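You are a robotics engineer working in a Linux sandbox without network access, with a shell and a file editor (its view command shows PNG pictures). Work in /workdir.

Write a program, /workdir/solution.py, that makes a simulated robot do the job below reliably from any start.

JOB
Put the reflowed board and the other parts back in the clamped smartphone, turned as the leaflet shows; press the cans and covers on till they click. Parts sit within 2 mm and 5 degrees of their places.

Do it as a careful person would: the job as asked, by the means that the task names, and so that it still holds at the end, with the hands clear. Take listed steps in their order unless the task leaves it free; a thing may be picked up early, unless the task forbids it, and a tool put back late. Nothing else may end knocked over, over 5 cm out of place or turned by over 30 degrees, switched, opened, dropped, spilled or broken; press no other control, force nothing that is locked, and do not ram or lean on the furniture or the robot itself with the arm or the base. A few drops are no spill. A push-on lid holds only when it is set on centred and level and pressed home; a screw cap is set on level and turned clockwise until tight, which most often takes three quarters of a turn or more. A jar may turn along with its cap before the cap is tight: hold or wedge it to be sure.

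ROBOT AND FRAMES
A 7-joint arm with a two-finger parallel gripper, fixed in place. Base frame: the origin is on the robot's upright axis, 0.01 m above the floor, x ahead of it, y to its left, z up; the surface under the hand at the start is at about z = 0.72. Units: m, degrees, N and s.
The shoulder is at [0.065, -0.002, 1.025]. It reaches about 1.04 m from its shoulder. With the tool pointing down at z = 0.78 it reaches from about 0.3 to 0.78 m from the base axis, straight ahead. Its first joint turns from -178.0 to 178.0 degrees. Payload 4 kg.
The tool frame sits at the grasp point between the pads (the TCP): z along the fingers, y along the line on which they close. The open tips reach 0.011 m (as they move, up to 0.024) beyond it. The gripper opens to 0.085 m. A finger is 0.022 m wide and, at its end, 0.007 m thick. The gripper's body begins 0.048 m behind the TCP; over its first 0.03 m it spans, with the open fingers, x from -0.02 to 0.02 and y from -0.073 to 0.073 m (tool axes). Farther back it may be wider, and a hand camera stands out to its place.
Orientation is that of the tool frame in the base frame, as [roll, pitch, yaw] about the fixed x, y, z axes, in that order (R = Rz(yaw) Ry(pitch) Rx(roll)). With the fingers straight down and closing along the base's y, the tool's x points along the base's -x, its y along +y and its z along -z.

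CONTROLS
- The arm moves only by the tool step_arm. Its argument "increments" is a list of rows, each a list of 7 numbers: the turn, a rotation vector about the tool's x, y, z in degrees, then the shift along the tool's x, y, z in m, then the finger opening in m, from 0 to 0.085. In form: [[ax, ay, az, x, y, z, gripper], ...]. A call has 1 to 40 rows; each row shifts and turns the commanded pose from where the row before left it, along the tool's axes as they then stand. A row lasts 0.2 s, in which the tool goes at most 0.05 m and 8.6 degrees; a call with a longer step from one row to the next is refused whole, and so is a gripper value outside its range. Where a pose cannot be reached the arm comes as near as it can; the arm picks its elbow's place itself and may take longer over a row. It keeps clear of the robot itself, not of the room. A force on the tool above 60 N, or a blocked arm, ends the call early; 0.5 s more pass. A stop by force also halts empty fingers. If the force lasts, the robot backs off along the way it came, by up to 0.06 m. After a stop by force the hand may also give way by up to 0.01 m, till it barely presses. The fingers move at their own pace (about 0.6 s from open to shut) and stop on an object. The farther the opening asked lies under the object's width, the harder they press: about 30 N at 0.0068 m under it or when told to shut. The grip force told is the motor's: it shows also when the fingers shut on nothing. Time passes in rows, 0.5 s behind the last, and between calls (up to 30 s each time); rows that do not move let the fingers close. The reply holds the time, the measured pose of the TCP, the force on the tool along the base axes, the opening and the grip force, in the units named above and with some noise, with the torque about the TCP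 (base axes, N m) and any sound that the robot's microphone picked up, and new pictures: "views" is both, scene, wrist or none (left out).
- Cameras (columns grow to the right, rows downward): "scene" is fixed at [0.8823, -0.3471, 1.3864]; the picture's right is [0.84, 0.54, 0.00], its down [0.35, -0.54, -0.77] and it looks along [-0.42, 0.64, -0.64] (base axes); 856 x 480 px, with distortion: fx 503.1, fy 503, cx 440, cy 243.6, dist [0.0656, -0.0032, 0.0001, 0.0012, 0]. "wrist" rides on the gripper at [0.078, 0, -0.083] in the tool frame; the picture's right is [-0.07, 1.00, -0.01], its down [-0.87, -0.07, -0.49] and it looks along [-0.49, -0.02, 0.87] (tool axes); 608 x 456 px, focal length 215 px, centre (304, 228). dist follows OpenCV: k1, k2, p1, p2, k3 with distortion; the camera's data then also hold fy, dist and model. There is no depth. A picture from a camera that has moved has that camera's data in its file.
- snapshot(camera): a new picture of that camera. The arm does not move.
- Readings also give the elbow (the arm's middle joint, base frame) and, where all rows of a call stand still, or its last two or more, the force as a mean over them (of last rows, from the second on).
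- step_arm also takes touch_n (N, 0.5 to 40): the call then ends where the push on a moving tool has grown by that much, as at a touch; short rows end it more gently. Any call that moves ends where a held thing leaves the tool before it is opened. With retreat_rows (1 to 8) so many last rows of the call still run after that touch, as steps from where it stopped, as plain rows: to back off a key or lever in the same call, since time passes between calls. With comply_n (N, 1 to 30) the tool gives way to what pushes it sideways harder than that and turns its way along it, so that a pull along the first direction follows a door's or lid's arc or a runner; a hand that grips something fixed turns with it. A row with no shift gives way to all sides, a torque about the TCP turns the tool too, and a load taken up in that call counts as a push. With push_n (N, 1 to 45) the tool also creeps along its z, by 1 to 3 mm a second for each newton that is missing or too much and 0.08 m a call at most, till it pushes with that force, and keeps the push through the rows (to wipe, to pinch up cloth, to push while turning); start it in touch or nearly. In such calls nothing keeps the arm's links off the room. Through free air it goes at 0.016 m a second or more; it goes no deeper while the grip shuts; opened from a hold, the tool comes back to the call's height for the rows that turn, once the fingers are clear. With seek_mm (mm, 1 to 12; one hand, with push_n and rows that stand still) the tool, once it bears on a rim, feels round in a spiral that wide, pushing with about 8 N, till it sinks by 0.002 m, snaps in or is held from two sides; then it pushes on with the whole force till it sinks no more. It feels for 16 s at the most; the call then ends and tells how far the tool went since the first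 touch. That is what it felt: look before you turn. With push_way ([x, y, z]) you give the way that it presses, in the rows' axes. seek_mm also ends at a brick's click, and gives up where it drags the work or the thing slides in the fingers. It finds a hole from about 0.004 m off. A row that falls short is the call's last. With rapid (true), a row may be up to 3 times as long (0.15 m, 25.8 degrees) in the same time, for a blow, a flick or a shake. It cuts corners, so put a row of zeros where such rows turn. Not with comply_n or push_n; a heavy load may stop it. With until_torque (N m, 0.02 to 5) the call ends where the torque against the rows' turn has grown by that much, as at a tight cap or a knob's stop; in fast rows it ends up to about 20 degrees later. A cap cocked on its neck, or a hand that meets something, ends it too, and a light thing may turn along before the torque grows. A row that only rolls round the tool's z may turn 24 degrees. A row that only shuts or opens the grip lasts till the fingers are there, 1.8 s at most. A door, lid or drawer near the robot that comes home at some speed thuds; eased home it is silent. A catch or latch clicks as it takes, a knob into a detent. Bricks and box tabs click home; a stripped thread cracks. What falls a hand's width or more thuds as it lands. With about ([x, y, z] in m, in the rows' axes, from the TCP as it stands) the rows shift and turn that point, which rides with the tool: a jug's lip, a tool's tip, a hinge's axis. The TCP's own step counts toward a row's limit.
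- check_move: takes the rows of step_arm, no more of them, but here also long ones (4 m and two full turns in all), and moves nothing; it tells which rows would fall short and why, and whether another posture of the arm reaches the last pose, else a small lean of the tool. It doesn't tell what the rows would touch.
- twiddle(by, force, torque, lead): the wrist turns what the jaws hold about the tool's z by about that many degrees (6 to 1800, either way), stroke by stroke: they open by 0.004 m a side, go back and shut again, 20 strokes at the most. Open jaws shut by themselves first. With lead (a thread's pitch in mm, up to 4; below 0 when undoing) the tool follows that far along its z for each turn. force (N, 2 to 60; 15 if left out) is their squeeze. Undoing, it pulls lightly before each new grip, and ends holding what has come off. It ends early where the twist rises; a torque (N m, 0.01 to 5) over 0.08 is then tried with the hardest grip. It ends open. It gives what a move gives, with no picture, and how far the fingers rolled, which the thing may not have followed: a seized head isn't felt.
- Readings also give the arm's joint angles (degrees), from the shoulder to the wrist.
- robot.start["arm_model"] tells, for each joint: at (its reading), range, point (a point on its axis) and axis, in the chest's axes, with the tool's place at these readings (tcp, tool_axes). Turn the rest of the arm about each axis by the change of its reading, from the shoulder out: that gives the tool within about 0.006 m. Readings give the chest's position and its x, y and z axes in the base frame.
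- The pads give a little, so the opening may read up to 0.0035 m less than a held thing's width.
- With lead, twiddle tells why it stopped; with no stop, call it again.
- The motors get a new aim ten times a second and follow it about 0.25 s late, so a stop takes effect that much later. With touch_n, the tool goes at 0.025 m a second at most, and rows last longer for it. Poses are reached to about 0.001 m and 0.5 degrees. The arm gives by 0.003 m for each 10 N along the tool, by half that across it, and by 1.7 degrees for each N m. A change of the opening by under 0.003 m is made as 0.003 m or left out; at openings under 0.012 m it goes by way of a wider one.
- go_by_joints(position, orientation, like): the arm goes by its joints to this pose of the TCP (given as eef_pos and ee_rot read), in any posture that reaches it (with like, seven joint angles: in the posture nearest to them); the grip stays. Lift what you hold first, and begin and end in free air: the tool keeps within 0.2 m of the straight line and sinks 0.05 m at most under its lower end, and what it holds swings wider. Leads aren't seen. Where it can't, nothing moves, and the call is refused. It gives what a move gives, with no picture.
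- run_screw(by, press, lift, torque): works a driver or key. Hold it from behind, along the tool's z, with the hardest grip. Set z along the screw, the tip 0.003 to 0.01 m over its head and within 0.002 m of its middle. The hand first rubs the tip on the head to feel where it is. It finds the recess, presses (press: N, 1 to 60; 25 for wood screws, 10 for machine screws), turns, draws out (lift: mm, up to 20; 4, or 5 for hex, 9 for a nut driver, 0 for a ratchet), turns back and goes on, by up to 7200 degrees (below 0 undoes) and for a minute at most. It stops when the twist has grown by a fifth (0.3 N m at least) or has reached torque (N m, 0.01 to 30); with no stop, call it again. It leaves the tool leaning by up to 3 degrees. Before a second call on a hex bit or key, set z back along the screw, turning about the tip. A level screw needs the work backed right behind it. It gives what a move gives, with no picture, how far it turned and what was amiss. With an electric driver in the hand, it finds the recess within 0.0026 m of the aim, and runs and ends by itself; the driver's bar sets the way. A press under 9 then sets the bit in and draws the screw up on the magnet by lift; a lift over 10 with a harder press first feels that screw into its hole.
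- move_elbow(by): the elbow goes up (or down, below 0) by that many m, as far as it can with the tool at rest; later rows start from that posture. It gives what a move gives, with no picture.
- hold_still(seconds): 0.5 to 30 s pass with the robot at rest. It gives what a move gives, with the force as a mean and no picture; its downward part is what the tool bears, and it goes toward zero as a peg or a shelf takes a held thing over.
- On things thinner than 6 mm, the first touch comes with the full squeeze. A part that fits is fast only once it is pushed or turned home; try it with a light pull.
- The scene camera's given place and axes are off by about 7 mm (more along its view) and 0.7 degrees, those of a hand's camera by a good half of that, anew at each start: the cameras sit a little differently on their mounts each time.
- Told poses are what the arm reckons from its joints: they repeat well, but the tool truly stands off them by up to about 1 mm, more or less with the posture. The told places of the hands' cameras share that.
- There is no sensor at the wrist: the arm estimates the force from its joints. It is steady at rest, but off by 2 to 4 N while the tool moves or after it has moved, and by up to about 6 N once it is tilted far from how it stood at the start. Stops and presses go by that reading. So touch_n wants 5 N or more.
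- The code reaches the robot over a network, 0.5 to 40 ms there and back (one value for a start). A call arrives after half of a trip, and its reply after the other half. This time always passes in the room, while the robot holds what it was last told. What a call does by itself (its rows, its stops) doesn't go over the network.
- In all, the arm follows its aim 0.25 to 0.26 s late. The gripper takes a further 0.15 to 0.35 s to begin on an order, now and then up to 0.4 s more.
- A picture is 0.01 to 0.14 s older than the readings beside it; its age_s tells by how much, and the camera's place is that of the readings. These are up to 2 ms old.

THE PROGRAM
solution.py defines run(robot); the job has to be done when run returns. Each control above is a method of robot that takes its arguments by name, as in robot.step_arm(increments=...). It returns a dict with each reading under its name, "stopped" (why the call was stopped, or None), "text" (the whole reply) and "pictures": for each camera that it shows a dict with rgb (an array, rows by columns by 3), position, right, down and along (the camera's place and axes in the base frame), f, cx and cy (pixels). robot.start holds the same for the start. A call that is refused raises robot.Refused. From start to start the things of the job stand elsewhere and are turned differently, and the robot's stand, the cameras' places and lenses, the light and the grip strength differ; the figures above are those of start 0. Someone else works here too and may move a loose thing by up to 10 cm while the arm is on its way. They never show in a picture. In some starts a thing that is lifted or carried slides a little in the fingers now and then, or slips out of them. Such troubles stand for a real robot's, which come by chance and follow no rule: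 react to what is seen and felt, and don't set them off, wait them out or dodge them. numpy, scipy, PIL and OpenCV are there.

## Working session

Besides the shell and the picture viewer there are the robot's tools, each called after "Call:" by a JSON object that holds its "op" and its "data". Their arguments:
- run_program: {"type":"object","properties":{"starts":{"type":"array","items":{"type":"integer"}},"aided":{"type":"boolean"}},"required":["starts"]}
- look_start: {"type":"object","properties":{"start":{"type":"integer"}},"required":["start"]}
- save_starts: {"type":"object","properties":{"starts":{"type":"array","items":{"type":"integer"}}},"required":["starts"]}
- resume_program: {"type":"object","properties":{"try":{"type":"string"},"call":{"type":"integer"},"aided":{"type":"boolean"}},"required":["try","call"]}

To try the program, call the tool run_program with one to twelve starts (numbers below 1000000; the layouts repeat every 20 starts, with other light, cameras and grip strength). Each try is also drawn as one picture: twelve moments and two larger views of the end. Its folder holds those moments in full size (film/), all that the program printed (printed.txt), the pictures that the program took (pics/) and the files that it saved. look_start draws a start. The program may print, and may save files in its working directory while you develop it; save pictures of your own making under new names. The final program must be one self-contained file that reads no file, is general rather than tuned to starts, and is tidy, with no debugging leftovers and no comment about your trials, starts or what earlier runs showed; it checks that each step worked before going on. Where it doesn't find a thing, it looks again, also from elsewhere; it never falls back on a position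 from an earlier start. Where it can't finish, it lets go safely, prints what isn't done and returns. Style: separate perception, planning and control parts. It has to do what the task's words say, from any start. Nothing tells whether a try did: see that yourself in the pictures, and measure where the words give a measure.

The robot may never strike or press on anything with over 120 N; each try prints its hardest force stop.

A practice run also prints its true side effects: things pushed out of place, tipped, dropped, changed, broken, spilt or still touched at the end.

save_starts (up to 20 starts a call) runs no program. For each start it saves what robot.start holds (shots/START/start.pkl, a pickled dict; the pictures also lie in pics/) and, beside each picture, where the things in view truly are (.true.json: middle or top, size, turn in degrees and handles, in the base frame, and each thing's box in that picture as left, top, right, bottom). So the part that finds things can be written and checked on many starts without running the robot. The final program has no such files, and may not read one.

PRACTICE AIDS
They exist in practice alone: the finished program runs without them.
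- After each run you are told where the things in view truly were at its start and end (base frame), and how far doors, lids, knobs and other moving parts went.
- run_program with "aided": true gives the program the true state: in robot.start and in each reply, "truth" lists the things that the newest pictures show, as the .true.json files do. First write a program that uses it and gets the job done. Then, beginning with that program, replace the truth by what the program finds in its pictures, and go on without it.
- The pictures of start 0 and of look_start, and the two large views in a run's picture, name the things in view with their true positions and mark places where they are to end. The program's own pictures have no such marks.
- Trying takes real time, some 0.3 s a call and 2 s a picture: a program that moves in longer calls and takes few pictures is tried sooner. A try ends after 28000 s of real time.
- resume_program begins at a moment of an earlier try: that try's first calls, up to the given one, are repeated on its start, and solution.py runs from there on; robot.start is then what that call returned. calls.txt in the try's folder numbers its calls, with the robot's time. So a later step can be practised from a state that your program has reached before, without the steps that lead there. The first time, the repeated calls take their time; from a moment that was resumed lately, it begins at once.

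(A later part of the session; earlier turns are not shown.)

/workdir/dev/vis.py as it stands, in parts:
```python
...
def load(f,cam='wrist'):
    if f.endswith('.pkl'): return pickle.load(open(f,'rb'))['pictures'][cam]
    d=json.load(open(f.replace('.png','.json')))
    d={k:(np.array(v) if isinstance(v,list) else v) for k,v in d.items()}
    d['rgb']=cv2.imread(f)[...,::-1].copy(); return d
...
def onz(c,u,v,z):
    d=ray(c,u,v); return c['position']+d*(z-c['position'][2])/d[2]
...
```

View /workdir/tmp/side_a.png

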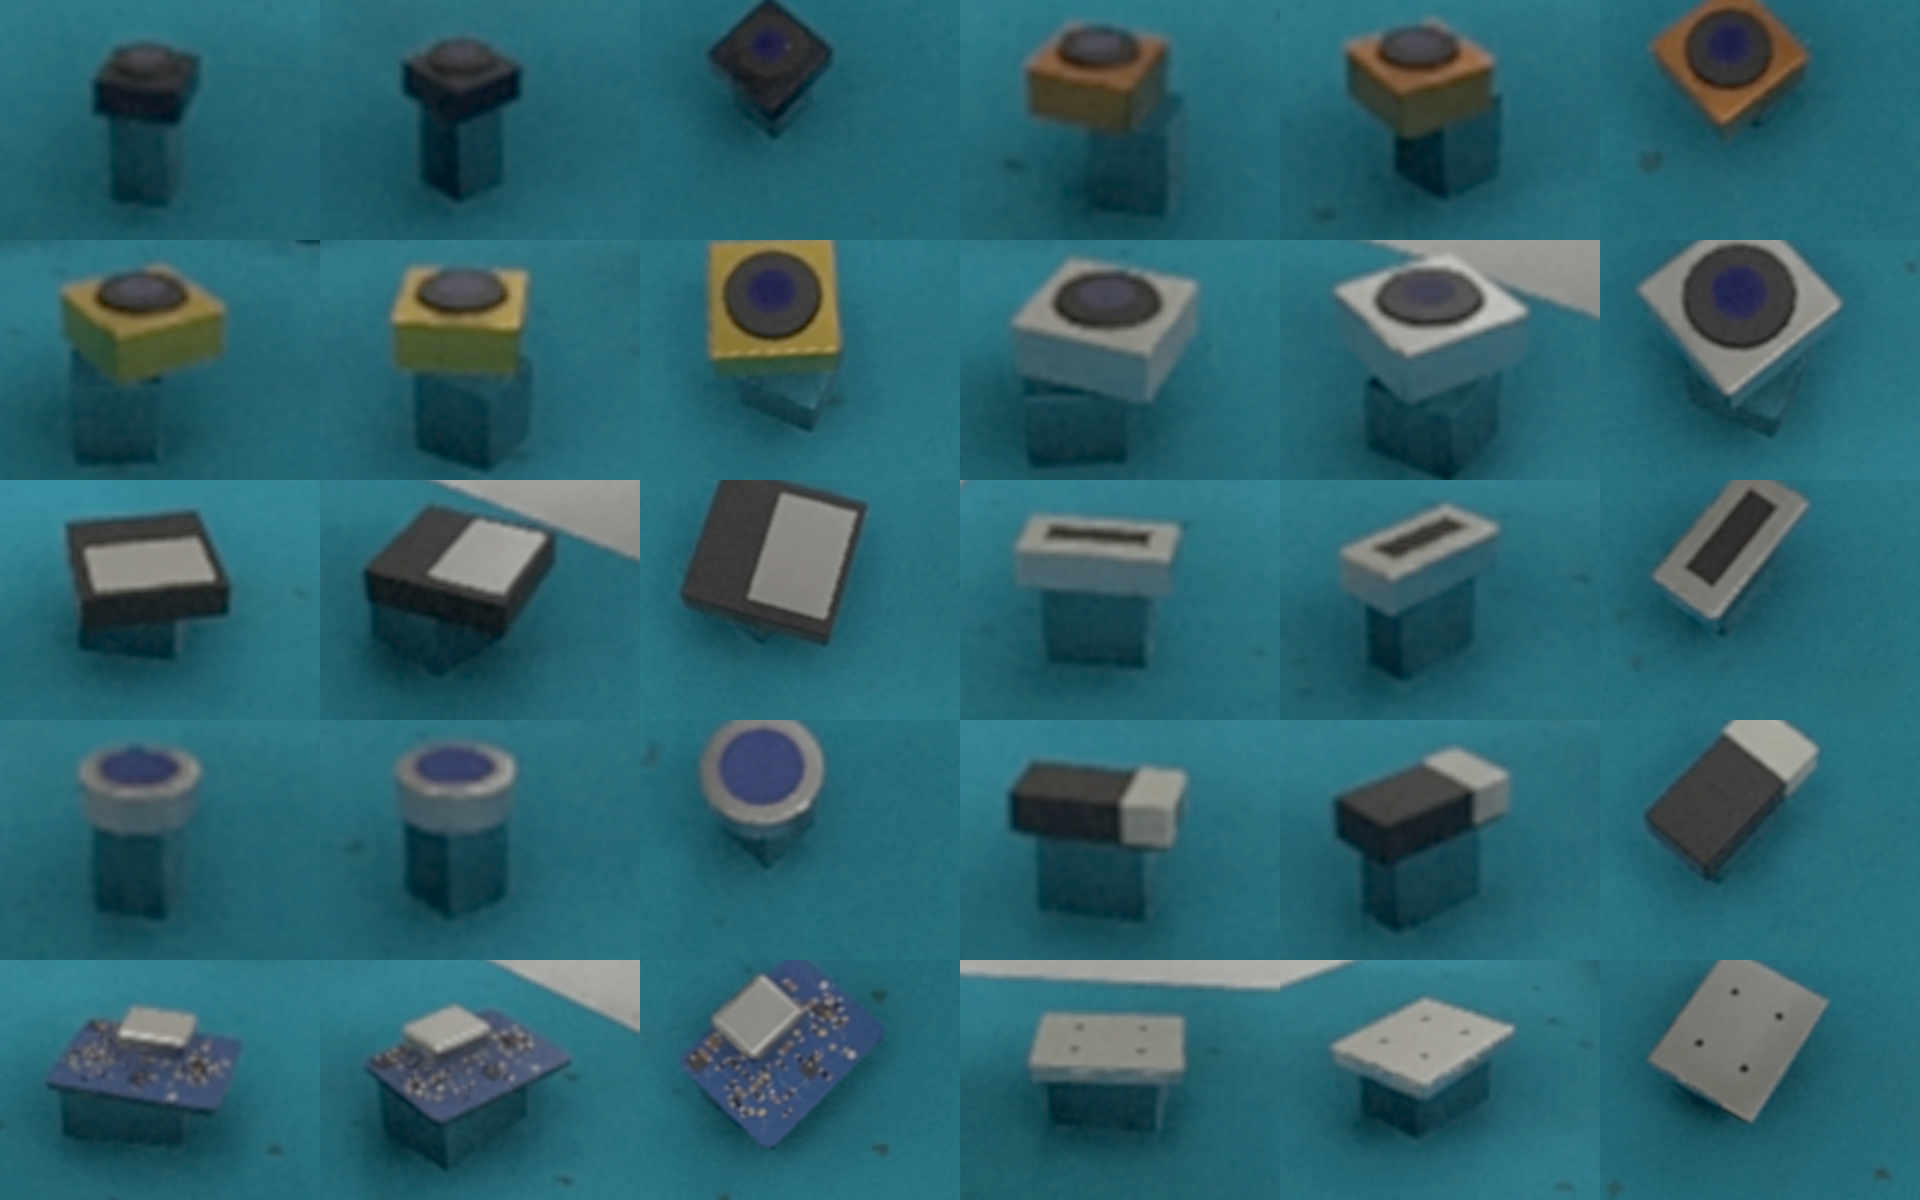

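View /workdir/tmp/side_b.png

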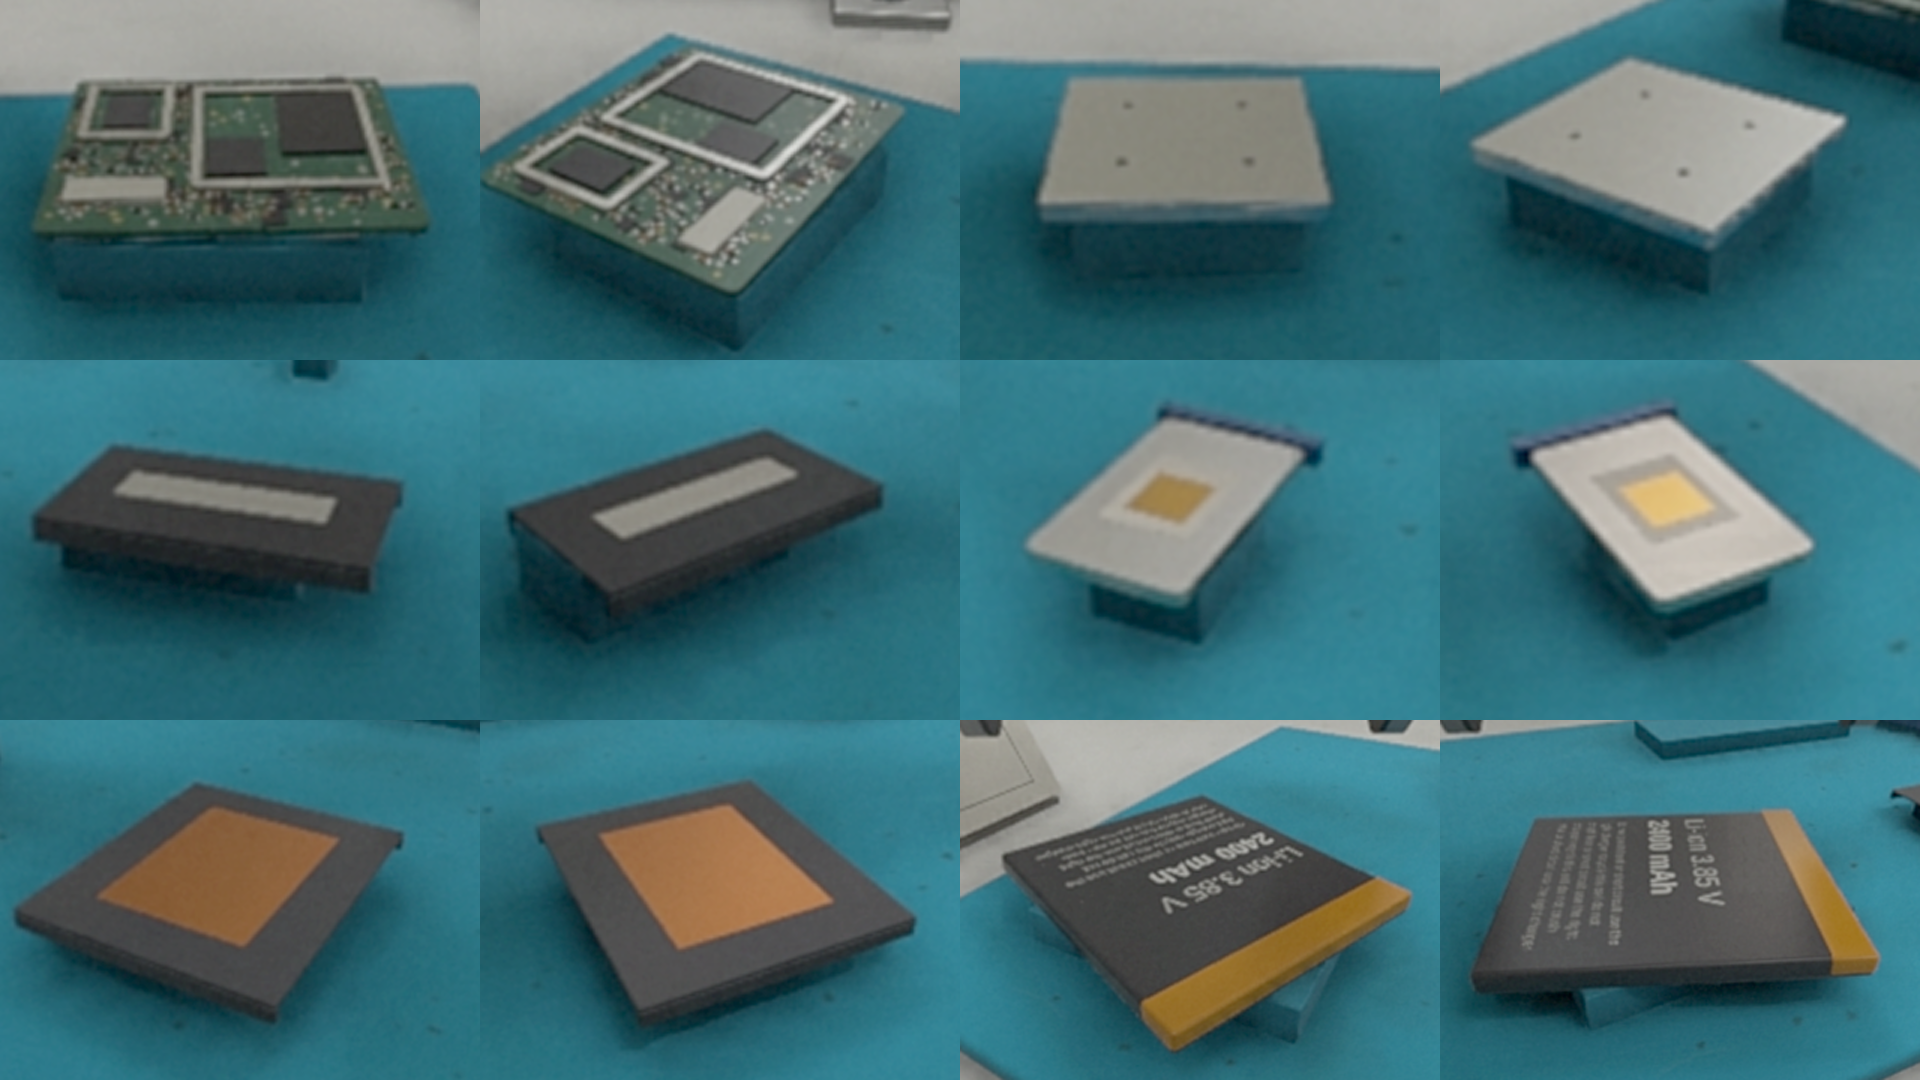

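View /workdir/tmp/side_c.png

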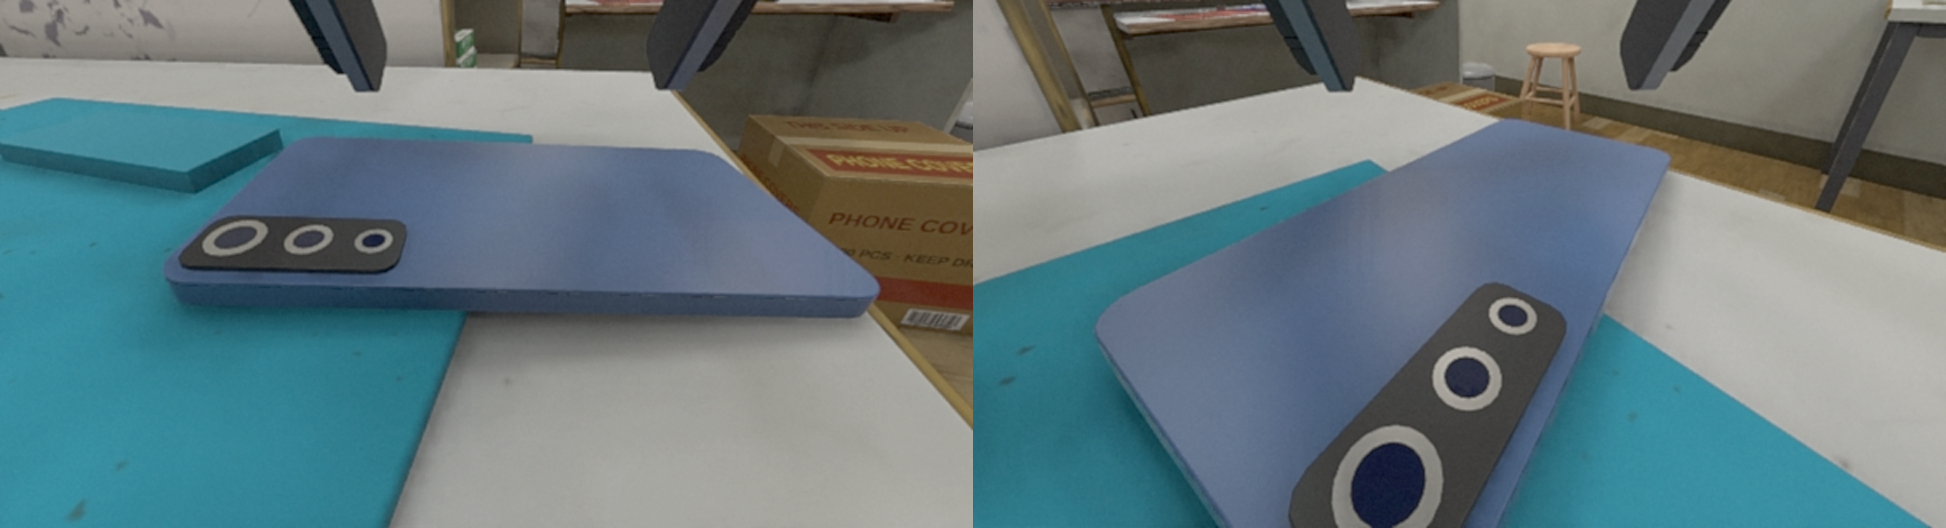

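```bash
cd /workdir
mkdir -p src; cat > src/00_head.py <<'E'
"""Reassemble the clamped smartphone.

Lengths are millimetres and angles degrees; poses are 4 x 4 matrices in the base frame.
The file has four parts: shapes, perception, control and planning.
"""
import itertools
from dataclasses import dataclass, field

import cv2
import numpy as np
from scipy.optimize import least_squares
from scipy.spatial.transform import Rotation


# =============================================================================================
# Geometry helpers
# =============================================================================================

X, Y, Z = np.eye(3)


def rot(vector):
    return cv2.Rodrigues(np.radians(np.asarray(vector, float)))[0]


def rotvec(matrix):
    return np.degrees(Rotation.from_matrix(matrix[:3, :3]).as_rotvec())


def pose(position=(0, 0, 0), rotation=np.eye(3)):
    T = np.eye(4)
    T[:3, :3], T[:3, 3] = rotation, position
    return T


def shift(x=0.0, y=0.0, z=0.0):
    return pose((x, y, z))


def turn(x=0.0, y=0.0, z=0.0):
    return pose(rotation=rot((x, y, z)))


def inv(T):
    return pose(-T[:3, :3].T @ T[:3, 3], T[:3, :3].T)


def apply(T, points):
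    return np.asarray(points, float) @ T[:3, :3].T + T[:3, 3]


def unit(vectors):
    return vectors / (np.linalg.norm(vectors, axis=-1, keepdims=True) + 1e-12)


def norm(vector):
    return float(np.linalg.norm(vector))


def wrap(angle, period=360.0):
    return (angle + period / 2) % period - period / 2


def bearing(vector):
    return float(np.degrees(np.arctan2(vector[1], vector[0])))


def yaw_of(T):
    return bearing((T[0, 0] + T[1, 1], T[1, 0] - T[0, 1]))


def tilt_of(T):
    return float(np.degrees(np.arccos(np.clip(T[2, 2], -1, 1))))


def between(A, B, share):
    """The pose that share of the way from A to B."""
    return pose(A[:3, 3] + share * (B[:3, 3] - A[:3, 3]), A[:3, :3] @ rot(share * rotvec(inv(A) @ B)))


def hand_down(position, heading):
    """Tool pose with the fingers down and its x axis, the camera's side, toward the heading."""
    return pose(position, rot(Z * heading) @ np.diag([1.0, -1.0, -1.0]))


E
cat > src/40_arm.py <<'E'
# =============================================================================================
# Control: the arm
# =============================================================================================

class Trouble(Exception):
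    """A step did not work out."""


class Kinematics:
    """The arm's joints, for the posture with the elbow straight up."""

    def __init__(self, start):
        model = start["arm_model"]
        chest = pose(1000 * np.array(start["chest position"]), np.array(start["chest axes"]).T)
        self.zero = np.array(model["at"])
        self.low, self.high = np.array(model["range"]).T
        self.points = apply(chest, 1000 * np.array(model["point"]))
        self.axes = unit(np.array(model["axis"]) @ chest[:3, :3].T)
        tool_axes = Rotation.from_matrix(np.array(model["tool_axes"]).T).as_matrix()
        self.tool = chest @ pose(1000 * np.array(model["tcp"]), tool_axes)
        self.shoulder = np.append(self.points[0, :2], self.points[1, 2])
        self.upper_arm = norm(self.points[3] - self.points[1])
        self.forearm = norm(self.points[5] - self.points[3])
        self.hand = norm(self.tool[:3, 3] - self.points[5])

    def forward(self, joints):
        """The tool's pose and its Jacobian."""
        T, points, axes = np.eye(4), [], []
        for point, axis, angle in zip(self.points, self.axes, joints - self.zero):
            points.append(apply(T, point))
            axes.append(T[:3, :3] @ axis)
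            R = rot(axis * angle)
            T = T @ pose(point - R @ point, R)
        T = T @ self.tool
        return T, np.vstack([np.radians(np.cross(axes, T[:3, 3] - np.array(points))).T, np.array(axes).T])

    def outward(self, position):
        return bearing(position[:2] - self.shoulder[:2])

    def slack(self, T):
        """How much farther the wrist could still go from the shoulder."""
        return self.upper_arm + self.forearm - norm(apply(T, -self.hand * Z) - self.shoulder)

    def solve(self, T, margin=4.0):
        """Joint angles for a tool pose, or None if it is out of reach."""
        if self.slack(T) < 3:
            return None
        wrist = apply(T, -self.hand * Z) - self.shoulder
        a, b, c = self.upper_arm, self.forearm, norm(wrist)
        bend = np.degrees(np.arccos(np.clip((c * c - a * a - b * b) / (2 * a * b), -1, 1)))
        lift = np.degrees(np.arccos(wrist[2] / c) - np.arccos(np.clip((a * a + c * c - b * b) / (2 * a * c), -1, 1)))
        out = bearing(wrist)
        local = rot(-Y * (lift + bend)) @ rot(-Z * out) @ T[:3, 2]
        joints = np.array([out, lift, 0, bend, -bearing(local), np.degrees(np.arccos(np.clip(local[2], -1, 1))),
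                           wrap(bearing(T[:3, 1]) + 90 - out)])
        free = [0, 1, 3, 4, 5, 6]
        for _ in range(30):
            reached, jacobian = self.forward(joints)
            error = np.append(T[:3, 3] - reached[:3, 3], rotvec(T @ inv(reached)))
            if norm(error) < 0.01:
                joints = wrap(joints)
                return joints if np.all((joints > self.low + margin) & (joints < self.high - margin)) else None
            step = np.linalg.lstsq(jacobian[:, free], error, rcond=None)[0]
            joints[free] += step * min(1.0, 20 / np.abs(step).max())
        return None


class Arm:
    """Moves the tool and keeps track of the pose that it is commanded to."""

    def __init__(self, robot):
        self.robot = robot
        self.kinematics = Kinematics(robot.start)
        self.sounds = []
        self._read(robot.start)
        self.opening = min(85.0, self.gap)
        self._resync()

    def _read(self, reply):
        self.reply = reply
        self.tool = pose(1000 * np.array(reply["eef_pos"]),
                         Rotation.from_euler("xyz", reply["ee_rot"], degrees=True).as_matrix())
        self.joints = np.array(reply["joint angles"])
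        self.force = np.array(reply["force"])
        self.gap = 1000 * reply["finger_gap"]
        self.squeeze = reply["grasp_force"]
        self.stopped = reply["stopped"]
        hook(self)  #DBG

    def _resync(self):
        self.aim, self._samples = self.tool.copy(), 1

    def _rows(self, waypoints):
        """Rows through the waypoints, in the robot's own resolution so that the aim stays known."""
        rows = []
        for waypoint in waypoints:
            step = inv(self.aim) @ waypoint
            angles, offset = np.round(rotvec(step), 1), np.round(step[:3, 3], 1)
            self.aim = self.aim @ pose(offset, rot(angles))
            rows.append([float(v) for v in (*angles, *(offset / 1000), round(self.opening, 1) / 1000)])
        return rows

    def follow(self, waypoints, free=True, **options):
        """One call through the waypoints. In free air the reading also corrects the known aim."""
        origin = self.aim
        self._read(self.robot.step_arm(increments=self._rows(waypoints), **options))
        error = inv(self.aim) @ self.tool
        if self.stopped or free and (norm(error[:3, 3]) > 3 or norm(rotvec(error)) > 2):
            self._resync()
        elif free and norm(self.aim[:3, 3] - origin[:3, 3]) > 1:
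            self._samples = min(self._samples + 1, 8 if norm(self.aim[:3, 3] - origin[:3, 3]) < 50 else 3)
            self.aim = between(self.aim, self.tool, 1 / self._samples)

    def line(self, target, pace=25.0, **options):
        """Straight move; pace is the length of a row."""
        step = inv(self.aim) @ target
        count = max(1, int(np.ceil(max(norm(step[:3, 3]) / pace, norm(rotvec(step)) / 6) - 1e-3)))
        count = min(count, 40)
        self.follow([between(self.aim, target, (i + 1) / count) for i in range(count)], **options)

    def grip(self, opening):
        self.opening = float(np.clip(opening, 0, 85))
        self.follow([self.aim], free=False)

    def swing(self, target):
        """Move by the joints, in legs short enough for the tool to keep its height."""
        joints = self.kinematics.solve(target)
        if joints is None:
            raise Trouble("a pose is out of reach")
        middle = self.kinematics.forward((self.joints + joints) / 2)[0]
        sag = (self.tool[2, 3] + target[2, 3]) / 2 - middle[2, 3]
        if abs(sag) > 8 and self.kinematics.solve(shift(z=sag) @ middle) is not None:
            self.swing(shift(z=sag) @ middle)
            if self.stopped:
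                return
        angles = Rotation.from_matrix(target[:3, :3]).as_euler("xyz", degrees=True)
        self._read(self.robot.go_by_joints(position=(target[:3, 3] / 1000).tolist(), orientation=angles.tolist(),
                                           like=joints.tolist()))
        self._resync()
        if not self.stopped and norm(target[:3, 3] - self.tool[:3, 3]) < 3:
            self.aim, self._samples = target.copy(), 3

    def photograph(self, camera="wrist"):
        """Wait until the arm is at rest and take a picture."""
        self.follow([self.aim], free=False, views=camera)
        return self.reply["pictures"][camera]


E
cat > dev/dbg.py <<'E'
import pickle, time
np.set_printoptions(suppress=True, precision=2, linewidth=220)
TRUTH = {}
CALLS = [-1]
_calls = open('calls_log.txt', 'a')
def hook(arm):
    o = arm.reply; CALLS[0] += 1
    for t in o.get('truth') or []: TRUTH[t['name']] = t
    known = ('time', 'eef_pos', 'ee_rot', 'force', 'wrist_torque', 'finger_gap', 'grasp_force', 'joint', 'elbow', 'chest', 'mean force', 'stops so far')
    extra = [l for l in o['text'].split('\n') if not l.startswith(known)]
    print(CALLS[0], o['time'], arm.tool[:3, 3], 'err', arm.tool[:3, 3] - getattr(arm, 'aim', arm.tool)[:3, 3], o['ee_rot'], 'F', o['force'], 'M', o['wrist_torque'], 'gap', round(arm.gap, 1), o['grasp_force'], ' | '.join(extra), file=_calls, flush=True)
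def keep(arm, name):
    arm.photograph(); pickle.dump(dict(arm.reply), open(name + '.pkl', 'wb'))
def tpos(n): return 1000 * np.array(TRUTH[n]['centre'])


E
cat > dev/exp1.py <<'E'
def run(robot):
    a=Arm(robot); K=a.kinematics
    P=(tpos('port board')+tpos('card tray'))/2; az=K.outward(P)
    a.swing(hand_down([*P[:2],920],az+100)); print(a.joints)
    a.swing(hand_down([*P[:2],900],az)); print(a.joints); keep(a,'over')
    for row in ([0,0,0.04,0,0,0,0.085],[0,0,0.14,0,0,0,0.085],[0,0,0,0.00004,0,0,0.085],[0,0,0,0.00014,0,0,0.085]):
        T=a.tool; a._read(robot.step_arm(increments=[row]*40)); d=inv(T)@a.tool; print(row,d[:3,3],rotvec(d)); a._resync()
    import_c=pickle.load(open('over.pkl','rb'))['pictures']['wrist']
    rgb=import_c['rgb'].astype(float); m=((rgb[...,0]>2*rgb[...,1])&(rgb[...,0]>2*rgb[...,2])&(rgb[...,0]>60)).astype(np.uint8)
    n,lab,st,ce=cv2.connectedComponentsWithStats(m)
    pts=[]
    for i in range(1,n):
        if st[i,4]<100: continue
        d=import_c['along']+import_c['right']*(ce[i,0]-304)/import_c['f']+import_c['down']*(ce[i,1]-228)/import_c['f']
        pts.append(1000*(import_c['position']+d*(0.748-import_c['position'][2])/d[2])); print(st[i],pts[-1])
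    C=PHONE.copy(); ey=rot(Z*PYAW)@X; ex=np.cross(ey,Z)
    def view(name,P,head,ahead,h,tilt=0):
        T=hand_down(P-rot(Z*head)@X*ahead+Z*h,head)@turn(y=-tilt)
        if K.solve(T) is None or K.solve(shift(z=25)@T) is None: print('skip',name); return
        a.swing(shift(z=25)@T); a.line(T); keep(a,name); a.line(shift(z=25)@T)
    az=K.outward(C)
    for h in (-150,-90,-30,30,90,150): view(f'ph_c{h}',C,az+h,45,25)
    for h in (150,90,0,-90): view(f'ph_t{h}',C+ey*30,az+h,55,28,20)
    view('slot0',C+ey*40+ex*35,bearing(ex),35,33,35); view('slot1',C+ey*40+ex*35,bearing(ex),20,30,45);  view('slot2',C+ey*40+ex*35,bearing(ex)-30,30,33,40)
    ys=[(-150,25,60),(-90,0,60),(-30,15,55),(40,20,45),(110,25,60)]
    for n in ['reflowed main board','large shield can','small shield can','selfie camera','macro camera','wide camera','main camera','loudspeaker','earpiece','coin motor','audio jack','lower cover','port board','card tray','board cover','phone battery','back cover']:
        if n not in TRUTH: print('no',n); continue
        P=tpos(n); az=K.outward(P)
        for dy,tilt,ah in ys: view(n.replace(' ','_')+f'_{dy}',P,az+dy,ah,30 if n in('card tray','board cover','phone battery','reflowed main board','main camera','loudspeaker','port board','back cover') else 24,tilt)
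        ys=ys[::-1]
    P=(tpos('port board')+tpos('card tray'))/2-ey*70; P[2]=721; az=K.outward(P); print(P)
    a.swing(hand_down(P+Z*90,az+30))
    for g in (85,78,72,66,60,54,45,36,27,18,12,6,0):
        tip=np.interp(g,[0,25,40,55,70,85],[24.4,24,22.6,20.2,16.5,11])
        a.line(hand_down(P+Z*40,az+30)); a.grip(g); keep(a,f'fing{g}')
        a.line(hand_down(P+Z*(tip+2),az+30))
        for i in range(6 if g else 10):
            a.line(shift(z=-1)@a.aim,free=False); print(g,round(a.gap,1),a.aim[2,3].round(2),a.tool[2,3].round(2),a.force,a.tool[2,:2]*57.3)
    a.line(hand_down(P+Z*90,az+30)); a.grip(6)
    for nm,Q in (('floor',C-ey*15+ex*10),('top',C-ey*61+ex*10)):
        a.swing(hand_down(Q+Z*60,az+30)); a.line(hand_down(Q+Z*29,az+30))
        for i in range(14):
            a.line(shift(z=-1)@a.aim,free=False); print(nm,a.aim[2,3].round(2),a.tool[:3,3].round(2),a.force)
            if a.force[2]>12: break
        a.line(hand_down(Q+Z*60,az+30))
E
python3 - <<'E'
import sys; sys.path.insert(0,'dev')
from vis import *
for f in ['runs/007_start11/over.pkl','shots/11/pics/000_scene.png']:
    c=load(f)
    rgb=c['rgb'].astype(float); m=((rgb[...,0]>2*rgb[...,1])&(rgb[...,0]>2*rgb[...,2])&(rgb[...,0]>60)).astype(np.uint8)
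    n,lab,st,ce=cv2.connectedComponentsWithStats(m)
    for i in range(1,n):
        if st[i,4]>80: print(st[i],onz(c,*ce[i],0.746))
E
```

```text
[293 130  41  22 621] [0.41388959 0.19697848 0.746     ]
[507 242  32  52 348] [ 0.44049474 -0.14327183  0.746     ]
[564 293  44  62 602] [ 0.42383747 -0.3699534   0.746     ]
[511 206  19  13  85] [0.53623181 0.31959021 0.746     ]
[450 243  20  19 208] [0.40478063 0.2073487  0.746     ]
```

```bash
cd /workdir; (cat src/00_head.py dev/dbg.py src/40_arm.py; echo "PHONE=np.array([476.,253,750.5]); PYAW=41"; cat dev/exp1.py) > solution.py; python3 - <<'E'
import pickle,solution as S, numpy as np
for s in (0,1,10):
    d=pickle.load(open(f'shots/{s}/start.pkl','rb')); K=S.Kinematics(d)
    print(K.forward(np.array(d['joint angles']))[0][:3,3],d['eef_pos'],K.shoulder)
    for h,t in ((0,0),(100,20),(-170,30),(170,0),(-90,40)):
        print(K.solve(S.hand_down([500,200,780],h+24)@S.turn(y=-t)))
    print(K.solve(S.hand_down([785,0,760],30)))
E
```

```text
[202.35 436.09 972.03] [0.2024, 0.4355, 0.972] [  60.1     0.12 1024.8 ]
[24.25 42.73  0.   98.3  -0.   38.98 -0.27]
[ 36.9   44.27   0.   100.    31.24  41.19  62.35]
[  19.86   38.42    0.    128.75 -156.51   17.81  -10.19]
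[ 24.24  42.72   0.    98.31  -0.    38.97 169.73]
[  1.82  53.76   0.    90.96 -42.92  60.96 -37.72]
[-0.14 78.79  0.   17.98  0.   83.23 30.12]
[ 508.4    31.57 1014.21] [0.5085, 0.0318, 1.0143] [  60.     -0.09 1024.6 ]
[24.28 42.7   0.   98.28  0.   39.02 -0.3 ]
[36.9  44.24  0.   99.96 31.22 41.23 62.39]
[  19.85   38.37    0.    128.67 -156.34   17.7   -10.36]
[ 24.27  42.71   0.    98.24   0.    39.04 169.71]
[  1.86  53.73   0.    90.92 -42.91  61.   -37.79]
[-0.12 78.79  0.   17.94  0.   83.27 30.1 ]
[ 458.39  -28.43 1028.62] [0.4589, -0.029, 1.0289] [  59.7    0.1 1024.8]
[24.27 42.74  0.   98.22  0.01 39.03 -0.27]
[36.9  44.28  0.   99.92 31.23 41.23 62.41]
[  19.87   38.41    0.    128.64 -156.37   17.72  -10.33]
[ 24.26  42.74   0.    98.23   0.01  39.02 169.73]
[  1.87  53.78   0.    90.86 -42.9   61.   -37.79]
[-0.11 79.01  0.   17.47  0.01 83.52 30.11]
```

Call:
{"op": "run_program", "data": {"starts": [11], "aided": true}}

```text
start 11: the program ran to its end; ended at 715 s after 566 calls; force stops 0; side effects: none; picture: runs/008_start11/film.png
truly, at the start (base frame, m): reflowed main board middle [0.411, 0.389, 0.736], turned -78.0 degrees; main camera middle [0.352, 0.358, 0.738], turned -100.0 degrees; wide camera middle [0.34, 0.41, 0.737], turned -42.0 degrees; macro camera middle [0.267, 0.453, 0.737], turned 95.0 degrees; earpiece middle [0.256, 0.501, 0.736], turned -69.0 degrees; coin motor middle [0.324, 0.463, 0.736], turned 122.0 degrees; audio jack middle [0.28, 0.398, 0.737], turned 9.0 degrees; loudspeaker middle [0.289, 0.345, 0.737], turned -62.0 degrees; port board middle [0.224, 0.336, 0.737], turned 100.0 degrees; phone battery middle [0.665, 0.164, 0.737], turned 105.0 degrees; card tray middle [0.507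, 0.054, 0.735], turned -58.0 degrees; large shield can middle [0.392, 0.452, 0.734], turned 106.0 degrees; small shield can middle [0.377, 0.516, 0.734], turned 17.0 degrees; board cover middle [0.579, 0.103, 0.734], turned 124.0 degrees; lower cover middle [0.201, 0.424, 0.734], turned -74.0 degrees; back cover middle [0.539, -0.063, 0.73], turned -40.0 degrees
truly, at the end (base frame, m): reflowed main board middle [0.411, 0.389, 0.736], turned -78.0 degrees; main camera middle [0.352, 0.358, 0.738], turned -100.0 degrees; wide camera middle [0.34, 0.41, 0.737], turned -42.0 degrees; loudspeaker middle [0.289, 0.345, 0.737], turned -62.0 degrees; port board middle [0.224, 0.336, 0.737], turned 100.0 degrees; phone battery middle [0.665, 0.164, 0.737], turned 105.0 degrees; card tray middle [0.507, 0.054, 0.735], turned -58.0 degrees; large shield can middle [0.392, 0.452, 0.734], turned 106.0 degrees; small shield can middle [0.377, 0.516, 0.734], turned 17.0 degrees; board cover middle [0.579, 0.103, 0.734], turned 124.0 degrees; lower cover middle [0.201, 0.424, 0.734], turned -74.0 degrees; back cover middle [0.539, -0.063, 0.73], turned -40.0 degrees; blue parts board middle [0.629, 0.063, 0.728], turned -55.0 degrees; blue parts board middle [0.294, 0.429, 0.728], turned -77.0 degrees; leaflet middle [0.711, 0.399, 0.851], turned -53.0 degrees
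4] [0. 0.]
27 27.3 742.83 744.3 [-0.8  1.1  3. ] [0. 0.]
27 27.3 741.83 744.3 [-1.1  1.   5.8] [0. 0.]
27 27.3 740.83 744.3 [-1.5  0.9  8.5] [0. 0.]
18 18.4 746.03 745.8 [-0.8  1.1  1.1] [0.1 0. ]
18 18.4 745.03 744.8 [-0.1  1.3  1.3] [0.1 0. ]
18 18.4 744.03 744.7 [-0.3  1.1  3.8] [0. 0.]
18 18.4 743.03 744.7 [-0.7  1.   6.6] [0. 0.]
18 18.4 742.03 744.7 [-1.   0.7 10.1] [0. 0.]
18 18.4 741.03 744.7 [-1.3  0.5 12.8] [0. 0.]
12 12.4 746.22 745.9 [-0.9  2.4  1.1] [0. 0.]
12 12.4 745.22 745.1 [-0.9  2.7  0.7] [0.1 0. ]
12 12.4 744.22 744.9 [-1.   2.4  2.9] [0.1 0. ]
12 12.4 743.22 744.9 [-1.8  1.8  6.2] [0. 0.]
12 12.4 742.22 744.9 [-2.2  1.6  9.2] [0. 0.]
12 12.4 741.22 744.9 [-2.1  1.6 11.4] [0. 0.]
6 6.7 746.24 746.2 [-1.2  2.   0.4] [0.1 0. ]
6 6.7 745.24 745.2 [0.2 1.5 0.7] [0.1 0. ]
6 6.7 744.24 745.0 [0.6 1.7 2.9] [0.1 0.1]
6 6.7 743.24 745.0 [0.4 1.6 6.1] [0.1 0.1]
6 6.7 742.24 745.0 [0.2 1.6 6.9] [0.1 0. ]
6 6.7 741.24 745.0 [-0.1  1.4  9.6] [0.1 0. ]
0 0.0 746.32 745.9 [-1.1  1.4  0.6] [0.1 0.1]
0 0.0 745.32 746.0 [-1.1  1.4  0.6] [0.1 0.1]
0 0.0 744.32 744.9 [-0.9  1.1 -0.2] [0.1 0.1]
0 0.0 743.32 744.5 [-1.1  1.1  2.2] [0.1 0.1]
0 0.0 742.32 744.4 [-1.3  1.1  4.7] [0.1 0.1]
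0 0.0 741.32 744.4 [-1.7  0.9  7.6] [0.1 0.1]
0 0.0 740.32 744.4 [-1.9  0.8 10.5] [0.1 0.1]
0 0.0 739.32 744.4 [-2.2  0.5 13.3] [0.1 0.1]
0 0.0 738.32 744.4 [-2.5  0.4 16.1] [0.1 0.1]
0 0.0 737.32 744.4 [-2.7  0.3 18.3] [0.1 0.1]
floor 778.42 [471.  235.4 779.1] [0.2 0.7 0.5]
floor 777.42 [471.1 235.3 777.8] [-0.9  0.4  0.4]
floor 776.42 [471.  235.6 776.6] [-0.4  1.2  1. ]
floor 775.42 [471.1 235.7 775.5] [-1.3  1.6  1.4]
floor 774.42 [471.  235.5 774.5] [-0.9  1.9  1. ]
floor 773.42 [470.8 235.3 773.5] [-0.7  1.   0.8]
floor 772.42 [470.9 235.3 773.5] [-1.1  0.5  3.1]
floor 771.42 [470.9 235.3 773.5] [-1.7  0.2  5.4]
floor 770.42 [470.9 235.3 773.5] [-2.2 -0.2  7.5]
floor 769.42 [470.9 235.3 773.5] [-2.7 -0.4  9.5]
floor 768.42 [470.9 235.3 773.5] [-3.1 -0.8 11.4]
floor 767.42 [470.9 235.3 773.5] [-3.7 -1.1 13.4]
top 778.5 [436.2 205.1 778.3] [-0.4  1.   0.5]
top 777.5 [436.2 205.  777.1] [-0.2  1.9  0.2]
top 776.5 [436.1 205.  776.1] [-0.3  2.  -0.1]
top 775.5 [436.4 205.1 775.8] [-0.3  1.8  0.1]
top 774.5 [436.2 205.  775.4] [-0.2  1.7  2.6]
top 773.5 [436.2 205.  775.4] [-0.6  1.4  4.8]
top 772.5 [436.2 205.  775.4] [-1.2  1.2  6.9]
top 771.5 [436.2 205.  775.4] [-1.6  0.9  9. ]
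top 770.5 [436.2 205.  775.4] [-2.1  0.6 11.1]
top 769.5 [436.2 205.  775.4] [-2.5  0.4 13.3]
```

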